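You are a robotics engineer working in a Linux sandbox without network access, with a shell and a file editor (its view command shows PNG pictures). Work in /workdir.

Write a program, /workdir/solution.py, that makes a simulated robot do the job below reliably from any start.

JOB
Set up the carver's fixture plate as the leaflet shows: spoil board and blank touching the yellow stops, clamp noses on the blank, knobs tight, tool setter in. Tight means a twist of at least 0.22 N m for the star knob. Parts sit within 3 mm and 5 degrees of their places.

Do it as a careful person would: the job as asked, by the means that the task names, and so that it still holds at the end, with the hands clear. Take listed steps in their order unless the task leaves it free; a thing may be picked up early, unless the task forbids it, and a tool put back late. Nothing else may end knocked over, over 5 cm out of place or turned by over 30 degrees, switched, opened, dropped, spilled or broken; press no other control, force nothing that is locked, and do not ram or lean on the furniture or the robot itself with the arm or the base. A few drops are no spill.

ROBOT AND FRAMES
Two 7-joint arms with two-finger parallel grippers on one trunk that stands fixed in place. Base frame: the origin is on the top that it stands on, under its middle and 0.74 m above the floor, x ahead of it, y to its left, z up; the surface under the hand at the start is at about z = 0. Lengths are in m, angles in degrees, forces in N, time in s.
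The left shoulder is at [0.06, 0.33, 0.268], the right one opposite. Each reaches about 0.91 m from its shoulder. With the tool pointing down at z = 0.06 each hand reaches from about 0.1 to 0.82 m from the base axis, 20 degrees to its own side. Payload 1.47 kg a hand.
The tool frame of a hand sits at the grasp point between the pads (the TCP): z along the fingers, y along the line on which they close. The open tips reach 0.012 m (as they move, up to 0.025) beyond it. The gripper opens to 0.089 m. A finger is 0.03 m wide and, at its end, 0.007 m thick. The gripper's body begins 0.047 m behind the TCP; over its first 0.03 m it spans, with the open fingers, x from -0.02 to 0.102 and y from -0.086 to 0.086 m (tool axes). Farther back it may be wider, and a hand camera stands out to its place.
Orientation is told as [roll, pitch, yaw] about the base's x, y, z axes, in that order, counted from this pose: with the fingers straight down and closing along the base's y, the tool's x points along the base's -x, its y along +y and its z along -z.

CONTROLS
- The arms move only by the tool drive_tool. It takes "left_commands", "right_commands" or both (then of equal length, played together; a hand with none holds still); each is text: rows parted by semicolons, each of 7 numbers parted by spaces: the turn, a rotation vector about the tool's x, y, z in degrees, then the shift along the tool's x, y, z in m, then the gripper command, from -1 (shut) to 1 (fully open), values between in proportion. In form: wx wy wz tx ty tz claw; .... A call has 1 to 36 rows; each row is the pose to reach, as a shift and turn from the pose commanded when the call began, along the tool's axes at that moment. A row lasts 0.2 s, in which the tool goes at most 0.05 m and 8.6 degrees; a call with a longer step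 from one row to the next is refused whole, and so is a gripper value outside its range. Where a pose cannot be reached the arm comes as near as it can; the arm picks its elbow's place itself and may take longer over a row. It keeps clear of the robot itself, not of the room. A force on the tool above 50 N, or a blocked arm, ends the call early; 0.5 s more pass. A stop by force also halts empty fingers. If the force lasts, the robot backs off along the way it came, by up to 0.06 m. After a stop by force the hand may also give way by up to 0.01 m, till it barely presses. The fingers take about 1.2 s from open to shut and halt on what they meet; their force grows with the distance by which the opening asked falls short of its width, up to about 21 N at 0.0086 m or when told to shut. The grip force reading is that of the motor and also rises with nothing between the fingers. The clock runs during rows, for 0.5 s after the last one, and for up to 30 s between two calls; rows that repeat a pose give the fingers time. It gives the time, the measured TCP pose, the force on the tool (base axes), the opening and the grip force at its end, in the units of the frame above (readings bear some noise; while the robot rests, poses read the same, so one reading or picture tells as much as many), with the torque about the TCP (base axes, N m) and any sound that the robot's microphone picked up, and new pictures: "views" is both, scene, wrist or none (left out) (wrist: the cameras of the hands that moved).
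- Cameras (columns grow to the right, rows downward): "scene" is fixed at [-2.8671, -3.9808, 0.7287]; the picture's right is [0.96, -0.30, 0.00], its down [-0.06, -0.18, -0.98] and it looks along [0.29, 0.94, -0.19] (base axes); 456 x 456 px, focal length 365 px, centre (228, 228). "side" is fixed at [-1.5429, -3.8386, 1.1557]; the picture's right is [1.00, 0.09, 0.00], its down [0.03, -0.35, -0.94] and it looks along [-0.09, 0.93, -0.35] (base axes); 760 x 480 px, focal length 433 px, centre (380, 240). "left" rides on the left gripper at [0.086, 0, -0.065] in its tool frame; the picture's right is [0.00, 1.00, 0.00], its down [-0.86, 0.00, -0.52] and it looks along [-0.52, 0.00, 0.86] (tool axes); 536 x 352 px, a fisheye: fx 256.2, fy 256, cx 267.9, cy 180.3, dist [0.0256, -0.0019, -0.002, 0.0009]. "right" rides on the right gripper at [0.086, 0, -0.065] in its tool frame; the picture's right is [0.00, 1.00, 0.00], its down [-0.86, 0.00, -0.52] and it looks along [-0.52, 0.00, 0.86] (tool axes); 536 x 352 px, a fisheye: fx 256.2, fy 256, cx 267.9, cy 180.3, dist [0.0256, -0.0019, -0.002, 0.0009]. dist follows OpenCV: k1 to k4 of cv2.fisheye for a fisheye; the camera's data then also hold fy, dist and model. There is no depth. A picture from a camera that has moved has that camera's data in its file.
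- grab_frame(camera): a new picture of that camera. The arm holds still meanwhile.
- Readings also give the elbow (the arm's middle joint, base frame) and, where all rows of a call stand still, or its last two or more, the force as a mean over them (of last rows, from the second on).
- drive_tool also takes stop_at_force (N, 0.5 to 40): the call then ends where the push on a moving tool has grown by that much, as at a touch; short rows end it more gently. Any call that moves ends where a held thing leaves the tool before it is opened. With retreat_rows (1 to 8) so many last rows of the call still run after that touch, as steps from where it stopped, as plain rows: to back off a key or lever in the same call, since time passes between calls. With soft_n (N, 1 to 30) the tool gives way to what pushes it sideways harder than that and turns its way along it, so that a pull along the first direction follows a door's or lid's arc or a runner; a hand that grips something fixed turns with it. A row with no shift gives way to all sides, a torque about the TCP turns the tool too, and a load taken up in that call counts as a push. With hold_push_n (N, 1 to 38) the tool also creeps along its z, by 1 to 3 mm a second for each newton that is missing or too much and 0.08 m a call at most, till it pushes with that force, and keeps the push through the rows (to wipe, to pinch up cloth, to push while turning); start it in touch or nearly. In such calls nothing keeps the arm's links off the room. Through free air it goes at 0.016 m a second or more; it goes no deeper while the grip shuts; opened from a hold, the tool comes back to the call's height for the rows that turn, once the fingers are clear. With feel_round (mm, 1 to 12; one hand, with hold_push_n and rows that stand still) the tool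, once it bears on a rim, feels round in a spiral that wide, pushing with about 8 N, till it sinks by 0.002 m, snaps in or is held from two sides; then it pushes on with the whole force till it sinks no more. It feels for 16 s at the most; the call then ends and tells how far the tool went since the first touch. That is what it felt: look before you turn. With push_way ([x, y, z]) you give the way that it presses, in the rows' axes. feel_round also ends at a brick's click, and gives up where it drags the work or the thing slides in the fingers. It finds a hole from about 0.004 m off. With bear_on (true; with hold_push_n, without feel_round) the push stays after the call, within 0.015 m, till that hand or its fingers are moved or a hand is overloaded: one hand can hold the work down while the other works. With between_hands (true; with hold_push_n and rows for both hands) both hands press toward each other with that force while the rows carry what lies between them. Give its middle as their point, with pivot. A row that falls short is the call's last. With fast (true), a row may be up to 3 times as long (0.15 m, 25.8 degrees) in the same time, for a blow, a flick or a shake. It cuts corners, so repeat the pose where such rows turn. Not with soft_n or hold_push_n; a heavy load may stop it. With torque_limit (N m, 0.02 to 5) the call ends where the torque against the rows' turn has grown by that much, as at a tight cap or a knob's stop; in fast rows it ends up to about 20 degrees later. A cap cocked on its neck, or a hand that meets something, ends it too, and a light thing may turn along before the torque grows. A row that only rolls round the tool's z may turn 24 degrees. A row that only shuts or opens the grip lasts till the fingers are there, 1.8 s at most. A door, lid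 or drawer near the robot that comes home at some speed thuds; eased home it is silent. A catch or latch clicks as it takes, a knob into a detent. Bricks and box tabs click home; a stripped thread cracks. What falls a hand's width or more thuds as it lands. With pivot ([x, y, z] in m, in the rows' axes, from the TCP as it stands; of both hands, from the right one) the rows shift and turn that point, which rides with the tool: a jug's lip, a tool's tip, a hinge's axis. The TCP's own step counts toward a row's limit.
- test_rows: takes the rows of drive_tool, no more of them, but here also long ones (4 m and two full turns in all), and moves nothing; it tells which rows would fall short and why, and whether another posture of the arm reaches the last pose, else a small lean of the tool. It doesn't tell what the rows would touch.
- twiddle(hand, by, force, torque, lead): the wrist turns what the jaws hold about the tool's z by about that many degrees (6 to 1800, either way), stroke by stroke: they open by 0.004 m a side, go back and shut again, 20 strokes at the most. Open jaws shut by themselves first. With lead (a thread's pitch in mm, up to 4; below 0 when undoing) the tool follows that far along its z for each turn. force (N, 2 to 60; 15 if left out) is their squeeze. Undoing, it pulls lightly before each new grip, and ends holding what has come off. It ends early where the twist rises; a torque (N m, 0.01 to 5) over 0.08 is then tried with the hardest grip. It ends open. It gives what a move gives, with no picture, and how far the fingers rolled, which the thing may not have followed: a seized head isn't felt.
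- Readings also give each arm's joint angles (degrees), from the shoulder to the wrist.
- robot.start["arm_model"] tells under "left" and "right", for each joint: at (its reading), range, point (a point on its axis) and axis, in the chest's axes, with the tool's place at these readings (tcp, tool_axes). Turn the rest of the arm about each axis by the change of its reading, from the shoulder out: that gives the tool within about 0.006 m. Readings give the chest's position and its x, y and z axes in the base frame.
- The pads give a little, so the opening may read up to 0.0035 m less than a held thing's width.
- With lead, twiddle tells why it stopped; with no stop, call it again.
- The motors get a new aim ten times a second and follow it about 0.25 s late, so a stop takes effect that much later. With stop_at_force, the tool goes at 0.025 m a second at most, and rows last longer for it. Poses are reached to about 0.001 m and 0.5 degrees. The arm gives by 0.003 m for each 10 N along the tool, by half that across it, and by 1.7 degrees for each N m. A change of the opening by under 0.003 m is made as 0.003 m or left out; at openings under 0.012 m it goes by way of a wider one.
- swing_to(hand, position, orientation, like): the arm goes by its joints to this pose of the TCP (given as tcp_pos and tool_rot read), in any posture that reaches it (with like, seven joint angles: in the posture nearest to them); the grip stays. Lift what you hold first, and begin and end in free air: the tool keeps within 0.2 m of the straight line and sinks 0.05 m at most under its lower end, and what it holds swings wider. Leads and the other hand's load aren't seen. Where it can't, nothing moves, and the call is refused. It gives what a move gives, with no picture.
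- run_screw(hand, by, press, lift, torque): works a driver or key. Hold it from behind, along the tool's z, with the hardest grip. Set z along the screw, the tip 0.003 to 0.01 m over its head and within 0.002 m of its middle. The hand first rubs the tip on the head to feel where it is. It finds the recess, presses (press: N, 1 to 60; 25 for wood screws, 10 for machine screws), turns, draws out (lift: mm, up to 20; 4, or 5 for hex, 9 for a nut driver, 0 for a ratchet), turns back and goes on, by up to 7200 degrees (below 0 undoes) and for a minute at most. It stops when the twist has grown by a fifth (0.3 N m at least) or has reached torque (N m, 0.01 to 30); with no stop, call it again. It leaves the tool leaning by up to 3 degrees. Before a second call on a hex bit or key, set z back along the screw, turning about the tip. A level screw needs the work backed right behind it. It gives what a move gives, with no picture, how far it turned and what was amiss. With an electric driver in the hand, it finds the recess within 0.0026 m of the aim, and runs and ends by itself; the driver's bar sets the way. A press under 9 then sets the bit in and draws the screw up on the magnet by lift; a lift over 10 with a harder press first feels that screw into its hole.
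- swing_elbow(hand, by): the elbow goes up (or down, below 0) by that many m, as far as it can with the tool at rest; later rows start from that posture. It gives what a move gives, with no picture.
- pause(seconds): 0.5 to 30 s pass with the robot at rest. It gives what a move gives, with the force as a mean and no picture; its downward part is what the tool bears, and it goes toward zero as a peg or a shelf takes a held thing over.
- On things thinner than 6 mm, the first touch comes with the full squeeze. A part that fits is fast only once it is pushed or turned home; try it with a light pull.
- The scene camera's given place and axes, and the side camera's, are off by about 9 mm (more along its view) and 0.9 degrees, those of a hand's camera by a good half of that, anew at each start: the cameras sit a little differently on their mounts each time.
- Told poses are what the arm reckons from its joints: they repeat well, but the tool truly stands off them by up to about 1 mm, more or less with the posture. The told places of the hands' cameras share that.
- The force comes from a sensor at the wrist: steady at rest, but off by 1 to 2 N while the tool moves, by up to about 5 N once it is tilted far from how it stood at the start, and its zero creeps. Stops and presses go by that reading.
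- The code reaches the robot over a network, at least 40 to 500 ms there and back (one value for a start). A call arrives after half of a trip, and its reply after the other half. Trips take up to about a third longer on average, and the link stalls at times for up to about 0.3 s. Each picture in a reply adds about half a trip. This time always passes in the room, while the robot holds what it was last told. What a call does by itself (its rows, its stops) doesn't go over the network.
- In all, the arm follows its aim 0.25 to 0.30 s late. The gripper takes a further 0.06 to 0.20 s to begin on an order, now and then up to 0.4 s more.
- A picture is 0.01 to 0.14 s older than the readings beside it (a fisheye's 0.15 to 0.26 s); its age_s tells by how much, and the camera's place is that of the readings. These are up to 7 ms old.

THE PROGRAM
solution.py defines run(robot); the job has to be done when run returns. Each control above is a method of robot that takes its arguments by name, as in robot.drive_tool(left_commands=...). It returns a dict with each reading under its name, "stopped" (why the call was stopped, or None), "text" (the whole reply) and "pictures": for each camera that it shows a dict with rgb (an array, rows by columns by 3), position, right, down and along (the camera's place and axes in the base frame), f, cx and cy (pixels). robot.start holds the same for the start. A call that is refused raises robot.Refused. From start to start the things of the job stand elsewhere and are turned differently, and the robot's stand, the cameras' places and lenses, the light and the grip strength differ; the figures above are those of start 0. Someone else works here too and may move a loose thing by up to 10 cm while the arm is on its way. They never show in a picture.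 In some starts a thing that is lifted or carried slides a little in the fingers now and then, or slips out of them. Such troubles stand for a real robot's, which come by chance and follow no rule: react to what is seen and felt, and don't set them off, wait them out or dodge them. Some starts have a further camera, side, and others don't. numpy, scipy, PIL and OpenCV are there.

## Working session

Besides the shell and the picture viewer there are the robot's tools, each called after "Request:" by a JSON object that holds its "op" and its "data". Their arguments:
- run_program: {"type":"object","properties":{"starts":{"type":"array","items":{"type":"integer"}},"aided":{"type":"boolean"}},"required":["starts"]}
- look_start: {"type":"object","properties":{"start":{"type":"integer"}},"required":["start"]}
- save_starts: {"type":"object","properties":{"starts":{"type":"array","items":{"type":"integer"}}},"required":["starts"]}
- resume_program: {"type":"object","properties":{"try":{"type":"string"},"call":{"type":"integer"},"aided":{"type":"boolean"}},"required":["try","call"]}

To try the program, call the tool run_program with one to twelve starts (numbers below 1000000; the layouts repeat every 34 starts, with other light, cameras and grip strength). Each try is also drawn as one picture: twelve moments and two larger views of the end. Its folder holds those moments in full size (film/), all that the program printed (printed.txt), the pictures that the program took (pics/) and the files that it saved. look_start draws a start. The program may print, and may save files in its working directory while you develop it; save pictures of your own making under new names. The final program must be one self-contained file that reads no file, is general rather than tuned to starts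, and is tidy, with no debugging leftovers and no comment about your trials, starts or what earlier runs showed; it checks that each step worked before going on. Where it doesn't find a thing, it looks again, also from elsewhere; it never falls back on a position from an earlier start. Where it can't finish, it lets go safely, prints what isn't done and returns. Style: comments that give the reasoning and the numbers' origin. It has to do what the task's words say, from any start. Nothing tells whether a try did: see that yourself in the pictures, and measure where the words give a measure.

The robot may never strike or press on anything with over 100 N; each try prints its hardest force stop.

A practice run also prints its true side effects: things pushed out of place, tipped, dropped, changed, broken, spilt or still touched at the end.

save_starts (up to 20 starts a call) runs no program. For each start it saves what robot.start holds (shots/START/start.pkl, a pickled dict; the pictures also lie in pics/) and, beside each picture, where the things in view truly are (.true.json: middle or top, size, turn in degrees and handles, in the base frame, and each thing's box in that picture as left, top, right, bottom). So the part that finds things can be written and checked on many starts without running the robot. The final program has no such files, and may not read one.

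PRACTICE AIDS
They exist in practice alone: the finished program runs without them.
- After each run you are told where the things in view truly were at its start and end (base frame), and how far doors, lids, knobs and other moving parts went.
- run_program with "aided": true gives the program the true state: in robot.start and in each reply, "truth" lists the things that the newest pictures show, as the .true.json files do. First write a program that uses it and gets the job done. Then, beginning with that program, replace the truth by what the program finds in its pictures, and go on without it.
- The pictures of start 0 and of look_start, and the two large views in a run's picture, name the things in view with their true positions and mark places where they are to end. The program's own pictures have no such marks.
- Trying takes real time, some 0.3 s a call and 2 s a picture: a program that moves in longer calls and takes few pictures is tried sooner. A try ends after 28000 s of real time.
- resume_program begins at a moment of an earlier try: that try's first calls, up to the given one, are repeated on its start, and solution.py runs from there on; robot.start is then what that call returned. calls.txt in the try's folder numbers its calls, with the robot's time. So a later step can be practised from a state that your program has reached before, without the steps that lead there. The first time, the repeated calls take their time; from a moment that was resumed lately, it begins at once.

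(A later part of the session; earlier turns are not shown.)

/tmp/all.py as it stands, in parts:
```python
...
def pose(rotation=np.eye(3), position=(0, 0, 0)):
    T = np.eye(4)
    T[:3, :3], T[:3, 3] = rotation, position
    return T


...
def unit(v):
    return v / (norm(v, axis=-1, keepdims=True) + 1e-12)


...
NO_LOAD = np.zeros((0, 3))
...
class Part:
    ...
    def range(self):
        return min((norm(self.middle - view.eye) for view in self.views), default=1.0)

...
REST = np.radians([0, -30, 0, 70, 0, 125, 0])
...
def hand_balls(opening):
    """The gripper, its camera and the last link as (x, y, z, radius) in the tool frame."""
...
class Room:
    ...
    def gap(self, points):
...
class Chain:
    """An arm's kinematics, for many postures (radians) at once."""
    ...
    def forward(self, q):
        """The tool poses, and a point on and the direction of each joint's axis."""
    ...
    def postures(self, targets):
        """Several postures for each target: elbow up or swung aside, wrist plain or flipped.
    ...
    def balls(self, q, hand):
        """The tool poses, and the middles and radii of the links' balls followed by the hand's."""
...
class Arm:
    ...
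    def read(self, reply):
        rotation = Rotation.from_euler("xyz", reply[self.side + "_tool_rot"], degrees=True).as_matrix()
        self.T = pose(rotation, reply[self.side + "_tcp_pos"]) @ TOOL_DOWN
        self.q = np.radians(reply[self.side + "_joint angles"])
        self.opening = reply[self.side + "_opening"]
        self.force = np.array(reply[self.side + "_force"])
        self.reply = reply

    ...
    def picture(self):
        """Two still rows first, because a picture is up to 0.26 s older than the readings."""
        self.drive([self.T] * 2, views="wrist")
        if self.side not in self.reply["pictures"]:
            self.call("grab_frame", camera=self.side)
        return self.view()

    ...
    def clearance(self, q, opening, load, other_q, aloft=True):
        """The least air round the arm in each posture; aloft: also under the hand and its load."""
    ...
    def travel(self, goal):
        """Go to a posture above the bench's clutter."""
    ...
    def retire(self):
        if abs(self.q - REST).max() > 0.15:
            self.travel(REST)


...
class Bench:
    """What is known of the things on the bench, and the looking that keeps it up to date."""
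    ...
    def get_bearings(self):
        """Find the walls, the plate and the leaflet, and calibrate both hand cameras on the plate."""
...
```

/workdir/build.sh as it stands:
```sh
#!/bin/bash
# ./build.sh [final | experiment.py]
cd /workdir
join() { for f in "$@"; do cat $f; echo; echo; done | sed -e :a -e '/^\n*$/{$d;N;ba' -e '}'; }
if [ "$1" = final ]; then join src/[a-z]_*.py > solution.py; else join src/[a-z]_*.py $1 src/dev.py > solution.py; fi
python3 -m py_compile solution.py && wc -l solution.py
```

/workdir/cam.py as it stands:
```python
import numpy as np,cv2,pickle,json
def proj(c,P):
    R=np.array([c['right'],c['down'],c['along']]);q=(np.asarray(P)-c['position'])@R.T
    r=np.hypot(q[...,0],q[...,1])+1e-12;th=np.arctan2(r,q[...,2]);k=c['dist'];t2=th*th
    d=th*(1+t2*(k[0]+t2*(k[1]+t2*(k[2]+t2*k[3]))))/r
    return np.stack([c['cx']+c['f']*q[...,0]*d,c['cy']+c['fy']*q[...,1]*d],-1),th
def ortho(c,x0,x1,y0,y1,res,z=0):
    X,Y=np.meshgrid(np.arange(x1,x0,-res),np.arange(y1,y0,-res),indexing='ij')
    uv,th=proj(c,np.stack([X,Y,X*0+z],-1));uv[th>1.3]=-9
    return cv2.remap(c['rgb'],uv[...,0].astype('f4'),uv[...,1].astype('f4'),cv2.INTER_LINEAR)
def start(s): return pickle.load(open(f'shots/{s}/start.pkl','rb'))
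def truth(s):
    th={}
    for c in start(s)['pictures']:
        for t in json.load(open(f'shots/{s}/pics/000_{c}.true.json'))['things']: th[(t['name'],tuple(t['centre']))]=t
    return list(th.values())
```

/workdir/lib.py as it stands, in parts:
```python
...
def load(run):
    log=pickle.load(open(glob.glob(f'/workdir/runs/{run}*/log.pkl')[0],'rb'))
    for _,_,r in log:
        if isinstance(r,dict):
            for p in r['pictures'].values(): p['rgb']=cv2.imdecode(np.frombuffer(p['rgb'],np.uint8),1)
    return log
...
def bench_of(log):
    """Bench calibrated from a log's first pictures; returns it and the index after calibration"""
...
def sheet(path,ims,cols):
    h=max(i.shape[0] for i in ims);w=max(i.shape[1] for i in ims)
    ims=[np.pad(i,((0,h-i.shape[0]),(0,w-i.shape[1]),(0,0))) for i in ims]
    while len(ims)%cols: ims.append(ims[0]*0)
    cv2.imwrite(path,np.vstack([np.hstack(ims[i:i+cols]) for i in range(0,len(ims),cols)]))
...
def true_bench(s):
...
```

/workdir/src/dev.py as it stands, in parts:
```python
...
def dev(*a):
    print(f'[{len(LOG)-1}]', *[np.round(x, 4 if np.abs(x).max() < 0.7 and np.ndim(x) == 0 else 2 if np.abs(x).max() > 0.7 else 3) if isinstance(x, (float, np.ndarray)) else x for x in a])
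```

View /workdir/runs/008_start16/film.png

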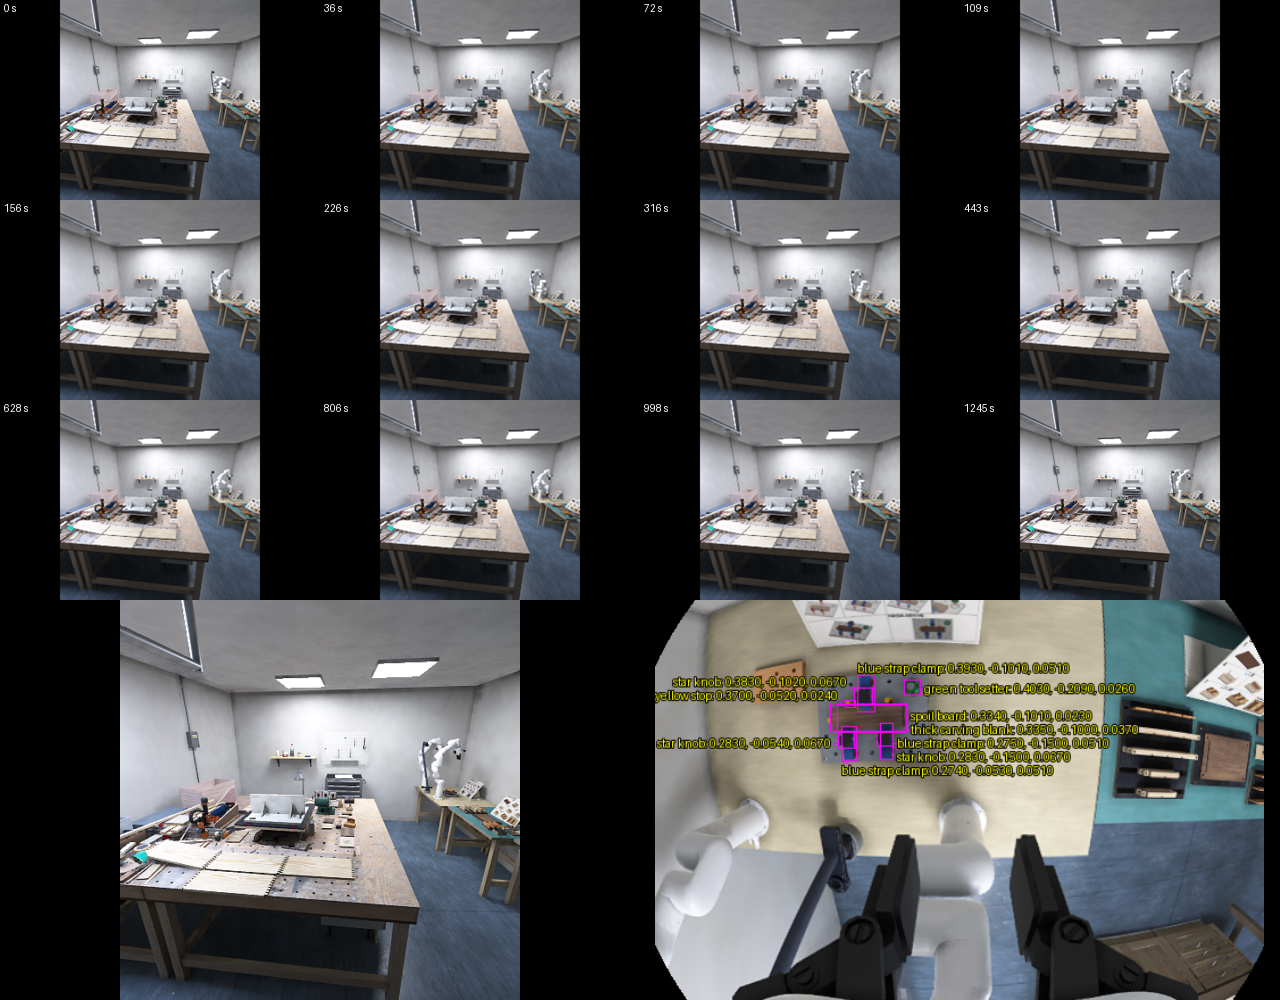

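```bash
cd /workdir && cat > cl.py <<'EOF'
# compact call list: python3 cl.py run from to
import sys,glob,pickle,numpy as np
log=pickle.load(open(glob.glob(f'/workdir/runs/{sys.argv[1]}*/log.pkl')[0],'rb'))
a,b=int(sys.argv[2]),int(sys.argv[3])
for i in range(a,min(b+1,len(log))):
    n,kw,r=log[i]
    if not isinstance(r,dict): print(i,n,'REFUSED',r[:150]);continue
    h=kw.get('hand') or kw.get('camera') or ('left' if 'left_commands' in kw else 'right')
    rows=kw.get(h+'_commands','').count(';')+1
    o={k:(np.round(v,2).tolist() if not isinstance(v,str) else v) for k,v in kw.items() if k not in('hand','left_commands','right_commands','position','orientation','like') and v!='none'}
    print(i,n[:5],h[0],rows,o or '',f"t{r['time_s']:.0f}",np.round(np.array(r[h+'_tcp_pos'])*1000,1).tolist(),r[h+'_tool_rot'],'F',r[h+'_force'],'o',round(r[h+'_opening']*1000,1),'g',r[h+'_gripper_force'],(r['stopped'] or '')[:90],r.get('sound',''), *([r[h+'_joint angles']] if len(sys.argv)>4 else []))
EOF
python3 cl.py 008 183 192 j; python3 cl.py 008 203 213; python3 cl.py 008 232 241;  python3 cl.py 008 344 353; python3 - <<'EOF'
import pickle
log=pickle.load(open('/workdir/runs/008_start16/log.pkl','rb'))
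ks=set()
for n,kw,r in log:
    if isinstance(r,dict): ks|=set(r)
print(ks)
print(log[188][2]['text'][-500:])
for t in log[351][2]['truth']:print(t)
EOF
```

```text
183 swing l 1  t406 [280.9, 138.0, 130.1] [-0.2, 0.0, 133.1] F [0.2, -0.1, -0.4] o 37.6 g 0.1   [41.8, -27.3, -0.7, 160.1, -0.8, 47.2, -5.2]
184 drive l 17 {'stop_at_force': 8} t410 [280.3, 138.6, 51.7] [0.2, -0.3, 133.1] F [-0.1, -0.1, -0.3] o 37.6 g 0.0   [41.7, -12.4, -0.9, 164.4, -0.2, 28.3, -5.9]
185 drive l 4 {'stop_at_force': 8} t412 [280.3, 138.3, 44.9] [0.1, -0.3, 133.6] F [0.5, 0.0, -0.6] o 37.6 g 0.0   [41.7, -10.7, -0.7, 164.6, -0.1, 26.4, -5.4]
186 drive l 2  t413 [280.3, 138.3, 45.0] [0.1, -0.3, 133.6] F [0.6, 0.2, -0.5] o 21.7 g 27.9   [41.7, -10.7, -0.7, 164.6, -0.1, 26.4, -5.4]
187 drive l 4  t415 [280.0, 138.3, 59.6] [0.1, -0.3, 133.6] F [0.0, -0.1, -0.6] o 21.7 g 27.9   [41.6, -14.2, -0.6, 164.3, -0.1, 30.2, -5.4]
188 drive l 4  t417 [279.3, 138.4, 128.3] [-0.1, 0.4, 133.4] F [0.4, -0.2, -0.7] o 21.7 g 28.2 stopped in row 4 (left hand): the arm was blocked (forearm on something outside); the comm  [37.0, -27.8, 4.4, 160.7, 2.8, 46.6, -7.5]
189 drive l 1  t418 [278.0, 138.3, 148.7] [-0.1, 0.1, 133.2] F [0.1, 0.0, -1.1] o 21.7 g 28.0   [37.0, -30.4, 4.5, 158.7, 2.7, 51.6, -7.6]
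190 swing l 1  t420 [380.3, 340.0, 149.8] [0.1, 0.2, 180.0] F [0.1, -0.1, -0.5] o 21.7 g 28.2   [-1.7, -23.4, -0.2, 153.5, 0.1, 49.7, -1.9]
191 drive l 2 {'views': 'wrist'} t422 [380.3, 339.6, 149.7] [0.2, 0.2, 179.9] F [0.3, -0.1, -0.6] o 21.7 g 27.7   [-1.6, -23.4, -0.2, 153.6, 0.1, 49.7, -2.0]
192 drive l 21 {'stop_at_force': 8} t427 [381.0, 339.2, 51.1] [-0.4, -1.1, 180.0] F [0.1, -0.1, -0.7] o 21.7 g 27.9   [-1.8, -6.3, 0.3, 158.2, -0.8, 29.2, -0.8]
203 drive l 4  t448 [381.5, 339.1, 59.4] [0.0, 0.0, 179.5] F [0.3, -0.5, -0.9] o 21.7 g 28.3  
204 drive l 4  t450 [380.9, 339.1, 149.4] [0.0, -0.1, 179.4] F [-0.2, 0.0, -0.9] o 21.7 g 27.8  
205 swing l 1  t453 [246.5, -148.0, 149.0] [0.0, 0.0, 164.8] F [0.3, -0.2, -0.6] o 21.7 g 28.3  
206 drive l 2 {'views': 'wrist'} t455 [245.7, -149.0, 149.0] [0.0, 0.0, 164.8] F [0.5, -0.3, -0.6] o 21.7 g 27.6  
207 drive l 18 {'stop_at_force': 8} t460 [247.3, -150.2, 66.7] [-0.3, -0.9, 165.2] F [0.2, -0.5, -0.5] o 21.7 g 28.7  
208 drive l 21 {'stop_at_force': 8} t463 [247.4, -149.7, 59.7] [0.2, -0.7, 164.7] F [0.0, 0.5, -0.6] o 21.7 g 27.7 stopped in row 12 (left hand): the force on the tool changed by as much as was asked; the  
209 drive l 3 {'hold_push_n': 12, 'feel_round': 4, 'push_way': [0.01, -0.0, 1.0]} t481 [248.0, -147.5, 48.9] [2.5, -1.5, 166.8] F [-3.9, -5.7, 6.3] o 21.7 g 28.1  
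210 drive l 2  t483 [247.9, -147.6, 48.9] [2.5, -1.5, 166.8] F [0.2, -0.3, -0.3] o 30.4 g 0.1  
211 drive l 4  t484 [250.0, -143.4, 125.4] [1.5, -1.3, 166.8] F [0.3, -0.5, -0.1] o 30.4 g 0.1  
212 drive l 2 {'views': 'wrist'} t486 [250.1, -143.3, 125.0] [1.4, -1.4, 166.8] F [0.1, -0.2, -0.5] o 30.4 g 0.1  
213 drive l 1  t487 [250.0, -143.5, 131.3] [1.5, -1.4, 166.8] F [0.2, -0.2, -0.1] o 30.4 g 0.0  
232 swing r 1  t532 [442.2, -276.4, 129.3] [0.0, 0.1, -80.6] F [-0.1, 0.4, 0.1] o 31.5 g 0.0  
233 drive r 2  t533 [442.3, -276.3, 129.3] [0.0, 0.1, -80.6] F [-0.1, 0.4, 0.4] o 39.5 g 0.0  
234 drive r 2 {'views': 'wrist'} t534 [442.4, -276.3, 129.4] [0.0, 0.1, -80.6] F [-0.2, 0.5, 0.3] o 39.5 g 0.1  
235 swing r 1  t536 [442.3, -275.1, 129.4] [0.0, 0.1, -80.6] F [-0.1, 0.2, 0.3] o 39.5 g 0.1  
236 drive r 20 {'stop_at_force': 8} t541 [442.8, -275.2, 35.0] [0.0, 0.1, -80.6] F [-0.1, 0.2, 0.6] o 39.5 g 0.1  
237 drive r 4 {'stop_at_force': 8} t542 [443.1, -275.2, 28.6] [-0.1, -0.4, -80.6] F [-0.1, 0.0, 0.4] o 39.5 g 0.0  
238 drive r 2  t544 [443.2, -275.2, 28.7] [0.0, -0.4, -80.6] F [-0.1, 0.1, 0.5] o 0.0 g 22.8  
239 drive r 2  t546 [443.2, -275.2, 28.7] [0.0, -0.4, -80.6] F [0.0, 0.1, 0.4] o 8.0 g 0.1  
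240 drive r 5  t547 [442.8, -275.5, 129.7] [0.1, -0.4, -80.6] F [-0.1, 0.1, 0.2] o 8.0 g 0.1  
241 drive r 2 {'views': 'wrist'} t549 [442.9, -275.4, 129.7] [0.0, -0.4, -80.6] F [-0.2, 0.0, 0.3] o 8.0 g 0.1  
344 swing l 1  t1215 [407.4, -208.9, 147.6] [0.0, -14.9, 179.8] F [-0.5, -0.1, -1.3] o 31.5 g 27.8  
345 drive l 2 {'views': 'wrist'} t1217 [407.5, -209.0, 147.5] [0.0, -14.9, 179.9] F [-0.4, 0.0, -1.3] o 31.5 g 28.0  
346 drive l 18 {'stop_at_force': 8} t1221 [409.3, -208.9, 64.7] [-0.1, -14.4, 179.9] F [-0.3, -0.2, -1.2] o 31.5 g 28.0  
347 drive l 14 {'stop_at_force': 8} t1225 [409.9, -210.3, 58.7] [0.0, -14.2, 179.9] F [-0.4, -0.4, -0.3] o 31.5 g 27.8 stopped in row 14 (left hand): the force on the tool changed by as much as was asked; the  
348 drive l 3 {'hold_push_n': 12, 'feel_round': 4, 'push_way': [0.25, -0.0, 0.97]} t1237 [404.0, -207.2, 53.0] [1.6, -14.3, 178.7] F [-0.5, -0.4, 0.5] o 31.5 g 27.6 stopped in row 3 (left hand): it sank and bears again, or is held from two sides; the comm 
349 drive l 2  t1239 [404.0, -207.2, 52.9] [1.6, -14.3, 178.7] F [-0.1, -0.1, -0.4] o 40.5 g 0.0  
350 drive l 4  t1240 [404.3, -207.1, 133.0] [1.6, -14.3, 178.7] F [-0.4, -0.1, -0.8] o 40.5 g 0.1  
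351 drive l 2 {'views': 'wrist'} t1242 [404.5, -207.3, 133.1] [1.6, -14.3, 178.7] F [-0.5, -0.3, -0.9] o 40.5 g 0.1  
352 swing l 1  t1244 [491.9, 84.6, 469.8] [5.8, 1.5, 176.7] F [-0.5, 0.3, -0.7] o 40.5 g 0.1  
353 swing l 1  t1245 [256.4, 330.1, 641.7] [0.1, 15.1, 179.8] F [-0.5, -0.2, -0.3] o 40.5 g 0.0  
{'right_force', 'left_wrist_torque', 'arm_model', 'text', 'stopped in row 11 (right hand)', 'stopped in row 21 (right hand)', 'right_tool_rot', 'time_s', 'pictures', 'the left forearm leant on something, up to 14 N', 'right_wrist_torque', 'stopped in row 26 (right hand)', 'stopped in row 7 (right hand)', 'stopped in row 14 (left hand)', 'right_mean force', 'right_joint angles', 'stopped in row 4 (left hand)', 'stopped in row 13 (right hand)', 'left_gripper_force', 'the left forearm leant on something, up to 32 N', 'stopped', 'right_opening', 'the left forearm leant on something, up to 22 N', 'left_joint angles', 'stopped in row 22 (left hand)', "right joints allow a turn about the tool's z of", 'chest position', 'left_force', 'the left forearm leant on something, up to 26 N', 'right_gripper_force', 'stopped in row 3 (left hand)', 'truth', 'left_tool_rot', 'left_tcp_pos', 'the left forearm leant on something, up to 31 N', 'stopped in row 12 (left hand)', 'fingers rolled', 'stops so far', 'left_opening', 'the left tool went since the first touch', 'strokes', 'stopped in row 21 (left hand)', "left joints allow a turn about the tool's z of", 'right_elbow', 'the left forearm leant on something, up to 6 N', 'left_mean force', 'stopped in row 5 (left hand)', 'left_elbow', 'chest axes', 'the left forearm leant on something, up to 15 N', 'stopped in row 8 (right hand)', 'stopped in row 12 (right hand)', 'stopped in row 14 (right hand)', 'hardest press of base, trunk or arm so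 far', 'right_tcp_pos'}
nt angles: [-0.1, -30.1, 0.1, 70.3, 0.2, 124.8, -0.2]
right_elbow: [-0.0418, -0.3301, 0.548]
left joints allow a turn about the tool's z of: [220.0, -230.0]
the left forearm leant on something, up to 26 N
chest position: [-0.0001, 0.0001, 0.2679]
chest axes: [[1.0, 0.0, 0.0], [0.0, 1.0, 0.0], [0.0, 0.0, 1.0]]
hardest press of base, trunk or arm so far: 31 N
stops so far: 1
stopped in row 4 (left hand): the arm was blocked (forearm on something outside); the commanded pose is now the measured one
{'name': 'yellow stop', 'centre': [0.37, -0.152, 0.024], 'size': [0.016, 0.016, 0.036], 'yaw': 11.0, 'tilt': 6, 'foot_top_z': [0.005, 0.043]}
{'name': 'red heel post', 'centre': [0.245, -0.054, 0.026], 'size': [0.022, 0.022, 0.041], 'yaw': -55.0, 'tilt': 0, 'foot_top_z': [0.005, 0.046]}
{'name': 'blue strap clamp', 'centre': [0.393, -0.101, 0.051], 'size': [0.024, 0.082, 0.01], 'yaw': 90.0, 'tilt': 0, 'foot_top_z': [0.046, 0.056]}
{'name': 'yellow stop', 'centre': [0.334, -0.003, 0.024], 'size': [0.016, 0.016, 0.036], 'yaw': -147.0, 'tilt': 6, 'foot_top_z': [0.005, 0.043]}
{'name': 'red heel post', 'centre': [0.421, -0.102, 0.026], 'size': [0.022, 0.022, 0.041], 'yaw': -163.0, 'tilt': 0, 'foot_top_z': [0.005, 0.046]}
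{'name': 'blue strap clamp', 'centre': [0.275, -0.15, 0.051], 'size': [0.024, 0.082, 0.01], 'yaw': -90.0, 'tilt': 0, 'foot_top_z': [0.046, 0.056]}
{'name': 'yellow stop', 'centre': [0.37, -0.052, 0.024], 'size': [0.016, 0.016, 0.036], 'yaw': 11.0, 'tilt': 6, 'foot_top_z': [0.005, 0.043]}
{'name': 'red heel post', 'centre': [0.245, -0.15, 0.026], 'size': [0.022, 0.022, 0.041], 'yaw': -69.0, 'tilt': 0, 'foot_top_z': [0.005, 0.046]}
{'name': 'blue strap clamp', 'centre': [0.274, -0.053, 0.051], 'size': [0.024, 0.082, 0.01], 'yaw': -90.0, 'tilt': 0, 'foot_top_z': [0.046, 0.056]}
{'name': 'spoil board', 'centre': [0.334, -0.101, 0.023], 'size': [0.18, 0.056, 0.01], 'yaw': -90.0, 'tilt': 0, 'foot_top_z': [0.018, 0.028]}
{'name': 'thick carving blank', 'centre': [0.335, -0.1, 0.037], 'size': [0.18, 0.056, 0.018], 'yaw': -90.0, 'tilt': 0, 'foot_top_z': [0.028, 0.046]}
{'name': 'green tool setter', 'centre': [0.403, -0.209, 0.026], 'size': [0.032, 0.032, 0.031], 'yaw': -124.0, 'tilt': 0, 'foot_top_z': [0.01, 0.041]}
{'name': 'star knob', 'centre': [0.383, -0.102, 0.067], 'size': [0.035, 0.032, 0.023], 'yaw': -178.0, 'tilt': 0, 'foot_top_z': [0.056, 0.079]}
{'name': 'star knob', 'centre': [0.283, -0.054, 0.067], 'size': [0.035, 0.032, 0.023], 'yaw': -55.0, 'tilt': 0, 'foot_top_z': [0.056, 0.079]}
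{'name': 'star knob', 'centre': [0.283, -0.15, 0.067], 'size': [0.035, 0.032, 0.023], 'yaw': -149.0, 'tilt': 0, 'foot_top_z': [0.056, 0.079]}
{'name': 'leaflet', 'centre': [0.619, -0.165, 0.133], 'size': [0.42, 0.193, 0.265], 'yaw': -93.0, 'tilt': 0, 'foot_top_z': [0.0, 0.265]}
```

```bash
cd /workdir && cat > t12.py <<'EOF'
from lib import *
log=load(sys.argv[1]);b,_=bench_of(log)
print('plate',b.plate[:3,3],'left',b.room.left,'front',b.room.front,'leaflet',b.room.leaflet[:3,3])
for i,(n,kw,r) in enumerate(log):
    if isinstance(r,dict):
        for k in r:
            if 'leant' in k:
                a=b.arms['right' in k]
                for j in (i-1,i):
                    a.read(log[j][2]);tools,m,rad=a.chain.balls(a.q[None],hand_balls(a.opening));g=b.room.gap(m[0])-rad;g[:2]=1
                    P=a.chain.forward(a.q[None])[1][0]
                    print(j,log[j][0],k if j==i else '',np.degrees(a.q).round(0),a.T[:3,3],'gap',g.min().round(3),'ball',g.argmin(),m[0,g.argmin()],'elbow',P[3],'wrist',P[5])
EOF
python3 t12.py 008
```

```text
plate [ 0.3335 -0.1007  0.018 ] left 0.5043011692314723 front 0.7534777171460858 leaflet [ 0.527  -0.1673  0.    ]
179 swing_to  [ -0. -30.   0.  70.   0. 125.   0.] [0.2574 0.3286 0.6411] gap 0.065 ball 8 [-0.0407  0.3795  0.5482] elbow [-0.0406  0.3295  0.5481] wrist [0.1202 0.3291 0.8603]
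180 swing_to the left forearm leant on something, up to 14 N [ 42. -27.  -0. 160.  -1.  47.  -4.] [0.2795 0.1376 0.1289] gap 0.014 ball 6 [-0.0274  0.435   0.5279] elbow [-0.0056  0.3892  0.5523] wrist [0.2218 0.1881 0.3759]
180 swing_to  [ 42. -27.  -0. 160.  -1.  47.  -4.] [0.2795 0.1376 0.1289] gap 0.014 ball 6 [-0.0274  0.435   0.5279] elbow [-0.0056  0.3892  0.5523] wrist [0.2218 0.1881 0.3759]
181 drive_tool the left forearm leant on something, up to 15 N [ 42. -27.  -1. 160.  -1.  47.  -4.] [0.2806 0.1378 0.1299] gap 0.015 ball 6 [-0.0271  0.4347  0.5282] elbow [-0.0052  0.3889  0.5524] wrist [0.2227 0.1879 0.3765]
181 drive_tool  [ 42. -27.  -1. 160.  -1.  47.  -4.] [0.2806 0.1378 0.1299] gap 0.015 ball 6 [-0.0271  0.4347  0.5282] elbow [-0.0052  0.3889  0.5524] wrist [0.2227 0.1879 0.3765]
182 drive_tool the left forearm leant on something, up to 6 N [ 42. -27.  -1. 160.  -1.  47.  -4.] [0.2806 0.1378 0.1299] gap 0.015 ball 6 [-0.0271  0.4347  0.5282] elbow [-0.0052  0.3889  0.5524] wrist [0.2227 0.1879 0.3765]
182 drive_tool  [ 42. -27.  -1. 160.  -1.  47.  -4.] [0.2806 0.1378 0.1299] gap 0.015 ball 6 [-0.0271  0.4347  0.5282] elbow [-0.0052  0.3889  0.5524] wrist [0.2227 0.1879 0.3765]
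183 swing_to the left forearm leant on something, up to 31 N [ 42. -27.  -1. 160.  -1.  47.  -5.] [0.2809 0.138  0.1301] gap 0.015 ball 6 [-0.0271  0.4347  0.5281] elbow [-0.0051  0.389   0.5524] wrist [0.223  0.1882 0.3765]
183 swing_to  [ 42. -27.  -1. 160.  -1.  47.  -5.] [0.2809 0.138  0.1301] gap 0.015 ball 6 [-0.0271  0.4347  0.5281] elbow [-0.0051  0.389   0.5524] wrist [0.223  0.1882 0.3765]
184 drive_tool the left forearm leant on something, up to 31 N [ 42. -12.  -1. 164.  -0.  28.  -6.] [0.2803 0.1386 0.0517] gap 0.062 ball 6 [0.026  0.3871 0.554 ] elbow [0.0517 0.3384 0.5654] wrist [0.2246 0.1879 0.2994]
187 drive_tool  [ 42. -14.  -1. 164.  -0.  30.  -5.] [0.28   0.1383 0.0596] gap 0.056 ball 6 [0.0193 0.3929 0.5519] elbow [0.0446 0.3444 0.5649] wrist [0.2236 0.1878 0.3066]
188 drive_tool the left forearm leant on something, up to 26 N [ 37. -28.   4. 161.   3.  47.  -7.] [0.2793 0.1384 0.1283] gap 0.022 ball 6 [-0.0361  0.4274  0.5278] elbow [-0.0147  0.3812  0.5516] wrist [0.2188 0.1874 0.3749]
188 drive_tool  [ 37. -28.   4. 161.   3.  47.  -7.] [0.2793 0.1384 0.1283] gap 0.022 ball 6 [-0.0361  0.4274  0.5278] elbow [-0.0147  0.3812  0.5516] wrist [0.2188 0.1874 0.3749]
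189 drive_tool the left forearm leant on something, up to 22 N [ 37. -30.   4. 159.   3.  52.  -8.] [0.278  0.1383 0.1487] gap 0.015 ball 6 [-0.0454  0.4344  0.5214] elbow [-0.025   0.3888  0.5472] wrist [0.2183 0.1862 0.3954]
189 drive_tool  [ 37. -30.   4. 159.   3.  52.  -8.] [0.278  0.1383 0.1487] gap 0.015 ball 6 [-0.0454  0.4344  0.5214] elbow [-0.025   0.3888  0.5472] wrist [0.2183 0.1862 0.3954]
190 swing_to the left forearm leant on something, up to 32 N [ -2. -23.  -0. 154.   0.  50.  -2.] [0.3803 0.34   0.1498] gap 0.066 ball 8 [-0.0099  0.3782  0.5577] elbow [-0.0082  0.3282  0.5577] wrist [0.3034 0.3382 0.3964]
```

```bash
cd /workdir
python3 - <<'EOF'
from lib import *
import cam
d=cam.start(0)
for s in('left','right'):
    m=d['arm_model'][s];print(s,m['range']);c=Chain(d,s);T,P,A=c.forward(np.zeros((1,7)));print(P[0],A[0],T[0],sep='\n')
for s in range(34):
    b=true_bench(s);print(s,b.plate[:2,3],end='; ')
EOF
```

```text
left [[-175.0, 175.0], [-116.0, 118.0], [-175.0, 175.0], [-3.0, 181.0], [-175.0, 175.0], [-95.0, 178.0], [-175.0, 175.0]]
[[ 0.0599  0.33    0.268 ]
 [ 0.0599  0.33    0.268 ]
 [ 0.0599  0.33    0.561 ]
 [ 0.1124  0.33    0.561 ]
 [ 0.0348  0.33    0.9035]
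 [ 0.0348  0.33    0.9035]
 [-0.0412  0.33    1.0004]]
[[ 0.      0.     -1.    ]
 [-0.0004  1.      0.    ]
 [ 0.      0.     -1.    ]
 [-0.0004  1.     -0.    ]
 [ 0.0001 -0.     -1.    ]
 [-0.0004  1.     -0.    ]
 [ 0.0002 -0.     -1.    ]]
[[-1.      0.0004 -0.0002 -0.0412]
 [-0.0004 -1.      0.      0.3299]
 [-0.0002  0.      1.      1.1502]
 [ 0.      0.      0.      1.    ]]
right [[-175.0, 175.0], [-116.0, 118.0], [-175.0, 175.0], [-3.0, 181.0], [-175.0, 175.0], [-95.0, 178.0], [-175.0, 175.0]]
[[ 0.0601 -0.33    0.268 ]
 [ 0.0601 -0.33    0.268 ]
 [ 0.0601 -0.33    0.5611]
 [ 0.1126 -0.3299  0.561 ]
 [ 0.0351 -0.33    0.9035]
 [ 0.0351 -0.33    0.9035]
 [-0.0409 -0.33    1.0005]]
[[ 0.      0.      1.    ]
 [-0.0004  1.      0.    ]
 [-0.0001  0.      1.    ]
 [-0.0004  1.     -0.    ]
 [-0.      0.      1.    ]
 [-0.0004  1.     -0.0001]
 [ 0.0001  0.0001  1.    ]]
[[-1.      0.0006  0.0001 -0.0408]
 [-0.0006 -1.      0.0001 -0.33  ]
 [ 0.0001  0.0001  1.      1.1503]
 [ 0.      0.      0.      1.    ]]
0 [ 0.3326 -0.1   ]; 1 [ 0.3326 -0.    ]; 2 [0.3326 0.2   ]; 3 [ 0.3326 -0.    ]; 4 [ 0.3326 -0.1   ]; 5 [0.3326 0.2   ]; 6 [0.3326 0.2   ]; 7 [ 0.3326 -0.    ]; 8 [0.3326 0.    ]; 9 [0.3326 0.1   ]; 10 [ 0.3326 -0.1   ]; 11 [0.28 0.1 ]; 12 [0.28 0.  ]; 13 [ 0.3326 -0.1   ]; 14 [ 0.3326 -0.    ]; 15 [0.3326 0.2   ]; 16 [ 0.3326 -0.1   ]; 17 [ 0.3326 -0.1   ]; 18 [ 0.28 -0.1 ]; 19 [0.3326 0.1   ]; 20 [ 0.3326 -0.1   ]; 21 [ 0.3326 -0.1   ]; 22 [ 0.3326 -0.1   ]; 23 [0.3326 0.    ]; 24 [0.3326 0.1   ]; 25 [0.3326 0.1   ]; 26 [0.3326 0.1   ]; 27 [0.28 0.  ]; 28 [ 0.3326 -0.1   ]; 29 [ 0.3326 -0.1   ]; 30 [ 0.3326 -0.    ]; 31 [0.3326 0.2   ]; 32 [0.3326 0.2   ]; 33 [0.3326 0.1   ]; 
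```

```bash
cd /workdir && cat > x_links.py <<'EOF'
def run(robot):
    global AIR
    b = Bench(robot); b.get_bearings()
    b.room.leaflet = None; b.room.left -= 0.04; b.room.front -= 0.03
    AIR = 0.035
    rng = np.random.default_rng(1)
    for cam in b.arms:
        sub = cam.other; s = 1 if cam.side == 'left' else -1
        cam.retire(); sub.retire()
        eye = np.array([0.45, s * 0.17, 0.6]); look = unit(np.array([0.08, -s * 0.33, 0.56]) - eye)
        tools = []
        for sign in (1, -1):
            right = sign * unit(np.cross(look, Z))
            tools.append(pose(np.c_[right, np.cross(look, right), look], eye) @ inv(cam.mount))
        q, _ = cam.chain.postures(np.array(tools))
        air = cam.clearance(q, cam.opening, NO_LOAD, REST)
        print(cam.side, air)
        cam.travel(q[air.argmax()])
        dev('mount', cam.side, cam.mount.tolist())
        n = 0
        while n < 36:
            q = np.radians(rng.uniform([-165, -50, -165, 20, -165, -80, -140], [60, 50, 165, 165, 165, 130, 140]))
            if sub.clearance(q[None], sub.opening, NO_LOAD, cam.q)[0] < 0.05: continue
            try: sub.travel(q)
            except Trouble as e: print(e); continue
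            cam.picture(); n += 1
EOF
./build.sh x_links.py
```

```text
1790 solution.py
```

Request:
{"op": "run_program", "data": {"starts": [2]}}

```text
start 2: the program ran to its end; ended at 811 s after 329 calls; force stops 0; side effects: none; picture: runs/009_start2/film.png
truly, at the start (base frame, m): yellow stop middle [0.306, 0.445, 0.018], turned -7.0 degrees; red heel post middle [0.428, 0.669, 0.021], turned 43.0 degrees; blue strap clamp middle [0.397, -0.202, 0.005], turned -23.0 degrees; yellow stop middle [0.451, 0.188, 0.018], turned 10.0 degrees; red heel post middle [0.186, 0.298, 0.021], turned 8.0 degrees; blue strap clamp middle [0.433, -0.036, 0.005], turned -11.0 degrees; yellow stop middle [0.295, 0.356, 0.008], turned 57.0 degrees; red heel post middle [0.465, 0.104, 0.021], turned 45.0 degrees; blue strap clamp middle [0.226, -0.16, 0.005], turned -116.0 degrees; spoil board middle [0.155, 0.507, 0.005], turned -144.0 degrees; thick carving blank middle [0.359, 0.463, 0.009], turned -91.0 degrees; green tool setter middle [0.076, 0.072, 0.016], turned -144.0 degrees; star knob middle [0.229, 0.021, 0.012], turned -157.0 degrees; star knob middle [0.16, 0.179, 0.012], turned 73.0 degrees; star knob middle [0.379, -0.286, 0.012], turned -156.0 degrees; leaflet middle [0.624, 0.091, 0.133], turned -88.0 degrees
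truly, at the end (base frame, m): yellow stop middle [0.306, 0.445, 0.018], turned -7.0 degrees; red heel post middle [0.428, 0.669, 0.021], turned 43.0 degrees; blue strap clamp middle [0.397, -0.202, 0.005], turned -23.0 degrees; yellow stop middle [0.451, 0.188, 0.018], turned 10.0 degrees; red heel post middle [0.186, 0.298, 0.021], turned 8.0 degrees; yellow stop middle [0.295, 0.356, 0.008], turned 57.0 degrees; red heel post middle [0.465, 0.104, 0.021], turned 45.0 degrees; blue strap clamp middle [0.226, -0.16, 0.005], turned -116.0 degrees; spoil board middle [0.155, 0.507, 0.005], turned -144.0 degrees; thick carving blank middle [0.359, 0.463, 0.009], turned -91.0 degrees; green tool setter middle [0.076, 0.072, 0.016], turned -144.0 degrees; star knob middle [0.229, 0.021, 0.012], turned -157.0 degrees; star knob middle [0.16, 0.179, 0.012], turned 73.0 degrees; star knob middle [0.379, -0.286, 0.012], turned -156.0 degrees
left [ 0.12961092  0.12961151  0.12961174 -0.09109437  0.06270339  0.10817189
  0.15020455  0.15021562  0.15020164]
[22] swing off by 57.7 deg
[22] mount left [[0.0014064319714330086, -0.8576215216614903, -0.5142794449811693, 0.08227414811906686], [0.999995217455953, 0.0026227445870432822, -0.0016389862880679664, 0.004325278562359972], [0.0027544535449071524, -0.514274680294355, 0.8576211087606274, -0.060330664986585944], [0.0, 0.0, 0.0, 1.0]]
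the right arm finds no free way
[98] swing off by 33.1 deg
[112] swing off by 39.1 deg
[126] swing off by 87.7 deg
[127] swing off by 26.4 deg
[160] swing off by 21.0 deg
right [ 0.13676057  0.13676089  0.13676154 -0.0919369   0.06999429  0.10794395
  0.15133704  0.15134722  0.15132532]
[164] swing off by 81.8 deg
[164] mount right [[-0.00020330274018936516, -0.85626673211582, -0.5165338731755066, 0.08117999363502927], [0.9999957701535608, -0.0016727717595343586, 0.00237939270140474, -0.0009150392897983143], [-0.0029014380887429584, -0.5165312045794861, 0.8562634503181145, -0.06863905761604679], [0.0, 0.0, 0.0, 1.0]]
[166] REFUSED swing_to it found no way there; nothing moved
swing_to was refused: it found no way there; nothing moved
the left arm finds no free way
the left arm finds no free way
[173] swing off by 24.7 deg
[186] REFUSED swing_to it found no way there; nothing moved
swing_to was refused: it found no way there; nothing moved
[191] REFUSED swing_to it found no way there; nothing moved
swing_to was refused: it found no way there; nothing moved
[198] REFUSED swing_to it found no way there; nothing moved
swing_to was refused: it found no way there; nothing moved
the left arm finds no free way
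the left arm finds no free way
[229] swing off by 23.4 deg
the left arm finds no free way
the left arm finds no free way
[253] swing off by 26.9 deg
[257] swing off by 22.3 deg
[271] swing off by 52.9 deg
[305] swing off by 26.3 deg
[306] swing off by 30.4 deg
[307] REFUSED swing_to it found no way there; nothing moved
swing_to was refused: it found no way there; nothing moved
[309] swing off by 20.9 deg
[313] REFUSED swing_to it found no way there; nothing moved
swing_to was refused: it found no way there; nothing moved
the left arm finds no free way
[320] swing off by 131.4 deg
calls 330 cpu 27
```

```bash
cd /workdir && cat > t13.py <<'EOF'
from lib import *
for run in sys.argv[2:]:
    log=load(run);n=0;D=[]
    for i,(name,kw,r) in enumerate(log):
        if name=='swing_to':
            h=kw['hand'];prev=[x[2] for x in log[:i] if isinstance(x[2],dict)][-1][h+'_joint angles']
            if not isinstance(r,dict): print(run,i,h,'REFUSED from',np.round(prev),'like',np.round(kw['like']));continue
            d=np.array(r[h+'_joint angles'])-kw['like'];D.append(abs(d).max())
            if abs(d).max()>float(sys.argv[1]):print(run,i,h[0],'from',np.round(prev).astype(int),'like',np.round(kw['like']).astype(int),'off',np.round(d).astype(int))
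    print(run,len(D),np.percentile(D,[50,80,90,95,100]))
EOF
python3 t13.py 12 008 009
python3 - <<'EOF'
from lib import *
log=load('009')
P=[(i,s,p) for i,(n,kw,r) in enumerate(log) if i>21 and isinstance(r,dict) for s,p in r['pictures'].items()]
print(len(P))
sheet('v/a.png',[p['rgb'][...,::-1] for i,s,p in P[:3]+P[-3:]],3)
EOF
```

```text
008 49 l from [ 50   1   0 133   0  47   6] like [  4   1   0 133   0  46   5] off [ 20   0 -21   0   1   0  -1]
008 52 l from [ 25   1 -21 133   1  46   4] like [  4   1   0 133   0  46   3] off [ 20   0 -20   0   1   0   0]
008 85 [ 1.2502  3.1083  5.0228  5.9829 20.6023]
009 22 l from [-11  -5  23  60  24 124  52] like [-29  19  52  50  48 123 103] off [ 36  -4 -58  -2  20   9  -5]
009 98 r from [  51   14   20   30 -140  -36 -105] like [  37   -1  -21   26  -50  -42 -100] off [-33  -1  31   2   2  -1   0]
009 99 r from [   4   -1   10   28  -48  -43 -100] like [ 22 -16 -61  23  40 -48 -95] off [  2  -3  13   2 -12  -2  -3]
009 112 r from [  41   17 -111   84  -18   52  -34] like [ 14  -6 -80  91 -21  -1  48] off [ 12 -10  -6  -5 -39   7  29]
009 126 r from [-95   4 -29  71 155 -44  33] like [-53  -1 -28  97  46  -8 -17] off [ 88 -18 -64 -23  54 -20 -76]
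009 127 r from [ 34 -19 -93  74 100 -28 -93] like [ 11 -13 -60  98  18   0 -80] off [-17   5  16  -3  26   3 -21]
009 138 r from [-69   4  67  47 -73  54   6] like [ -84    5  141   20 -111   71  -30] off [  6  -2 -12  -3   7  -2  -1]
009 147 r from [-112  -27   58   40  -47   -9  -11] like [-161  -21   93   23 -111  -15    9] off [ -3  -3 -13  -2  16  -4  -1]
009 160 r from [-134   29   56   81 -155  -45   69] like [-67  -1  28  76 -78  40  35] off [-21   0  20   0   0  -1   0]
009 164 r from [-12  -6  24  62  24 123  51] like [-30  17  52  53  49 122 101] off [ 54  -2 -82  -3  26  13  -6]
009 166 left REFUSED from [  1. -32. -15.  92.  38. 126. -32.] like [ -0. -33. -29. 114.  77. 127. -64.]
009 173 l from [ 44 -27  74  90  95  -4  12] like [ 40 -25 118  83  47 -23  51] off [-15   5  25  -5  10  -5 -21]
009 186 left REFUSED from [ -58.   -3. -120.   84.   56.   92.  124.] like [ -35.  -13. -126.   96.   99.  107.  134.]
009 191 left REFUSED from [-73. -37. -20.  58.  20.  69. -26.] like [-47. -54.  -4.  38.  15.  76. -31.]
009 198 left REFUSED from [  44.  -60.   82.   74. -118.  -35.   98.] like [  37.  -54.   17.   90. -111.  -52.   35.]
009 228 l from [-19 -17 116  21 -78 -83 -49] like [  -4   10  115   19 -117  -22  -52] off [ -1  -2 -11  -1  13  -2  -2]
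009 229 l from [  -5    9  104   19 -104  -24  -53] like [  10   38  113   18 -157   39  -55] off [ -5  -4 -23   3  22  -2   7]
009 253 l from [-136   -5  119   43   36   85  -30] like [-139    7  144   23  121  122   12] off [ 27   3  -2  -1 -25  -5  -1]
009 257 l from [-134   -5   48   22   34   81   -9] like [-119   -8    6   21    1   68  -14] off [-22   0   4  -1  19   1  -4]
009 271 l from [ -33  -23 -121   29 -146  -30   12] like [-51 -26 -93  58 -24  14 -58] off [ 15  14 -33  -1  53   1 -32]
009 285 l from [-51  -5 -80  46  44  37  60] like [ -55   20 -105   15  155   72   46] off [  0  -2  14   0 -14  -2  -1]
009 294 l from [  44   29 -156   26    1   40   31] like [ 61  11 -78  23  83  39  -6] off [ -3  -2  13   0 -11  -2   1]
009 295 l from [ 58   9 -64  23  72  37  -5] like [ 79  -7   1  20 164  38 -43] off [ 18   0  -5  -1 -10  -1  -3]
009 297 l from [77 -4 73 34 70 87  2] like [ 50  -1 153  49 -10 138  48] off [ 12   0 -12   0   0   0   0]
009 305 l from [ -8   2  92  32 -46  -8  47] like [ 15  14  28  18 -16  28  13] off [ -9   2  26   0 -22   2   5]
009 306 l from [  7  16  55  18 -38  30  17] like [  5  -7 -40  29  52  58 -33] off [-30   2  15   0  17   4  -2]
009 307 left REFUSED from [-25.  -5. -25.  29.  69.  61. -35.] like [   4.  -30. -135.   40.  142.   86.  -84.]
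009 308 l from [-25  -5 -25  29  69  61 -35] like [-64  -1 -36  30  44  48 -41] off [ 16  -1 -13   0  -3  -1   0]
009 309 l from [-48  -2 -49  30  41  47 -41] like [-103    2  -47   31   18   34  -47] off [ 17   1 -21   0   6   1  -2]
009 313 left REFUSED from [-119.   -3.  -87.   45.  -42.    8.   -7.] like [ -79.  -21. -113.   37.   14.   -2.   31.]
009 320 l from [-92 -12 -26  54 -51  20 -50] like [   9    8 -132   29  -76    6 -129] off [-101  -11  131   -1  -28    9   -2]
009 243 [  2.7721   7.1577  12.1965  23.2624 131.3534]
72
```

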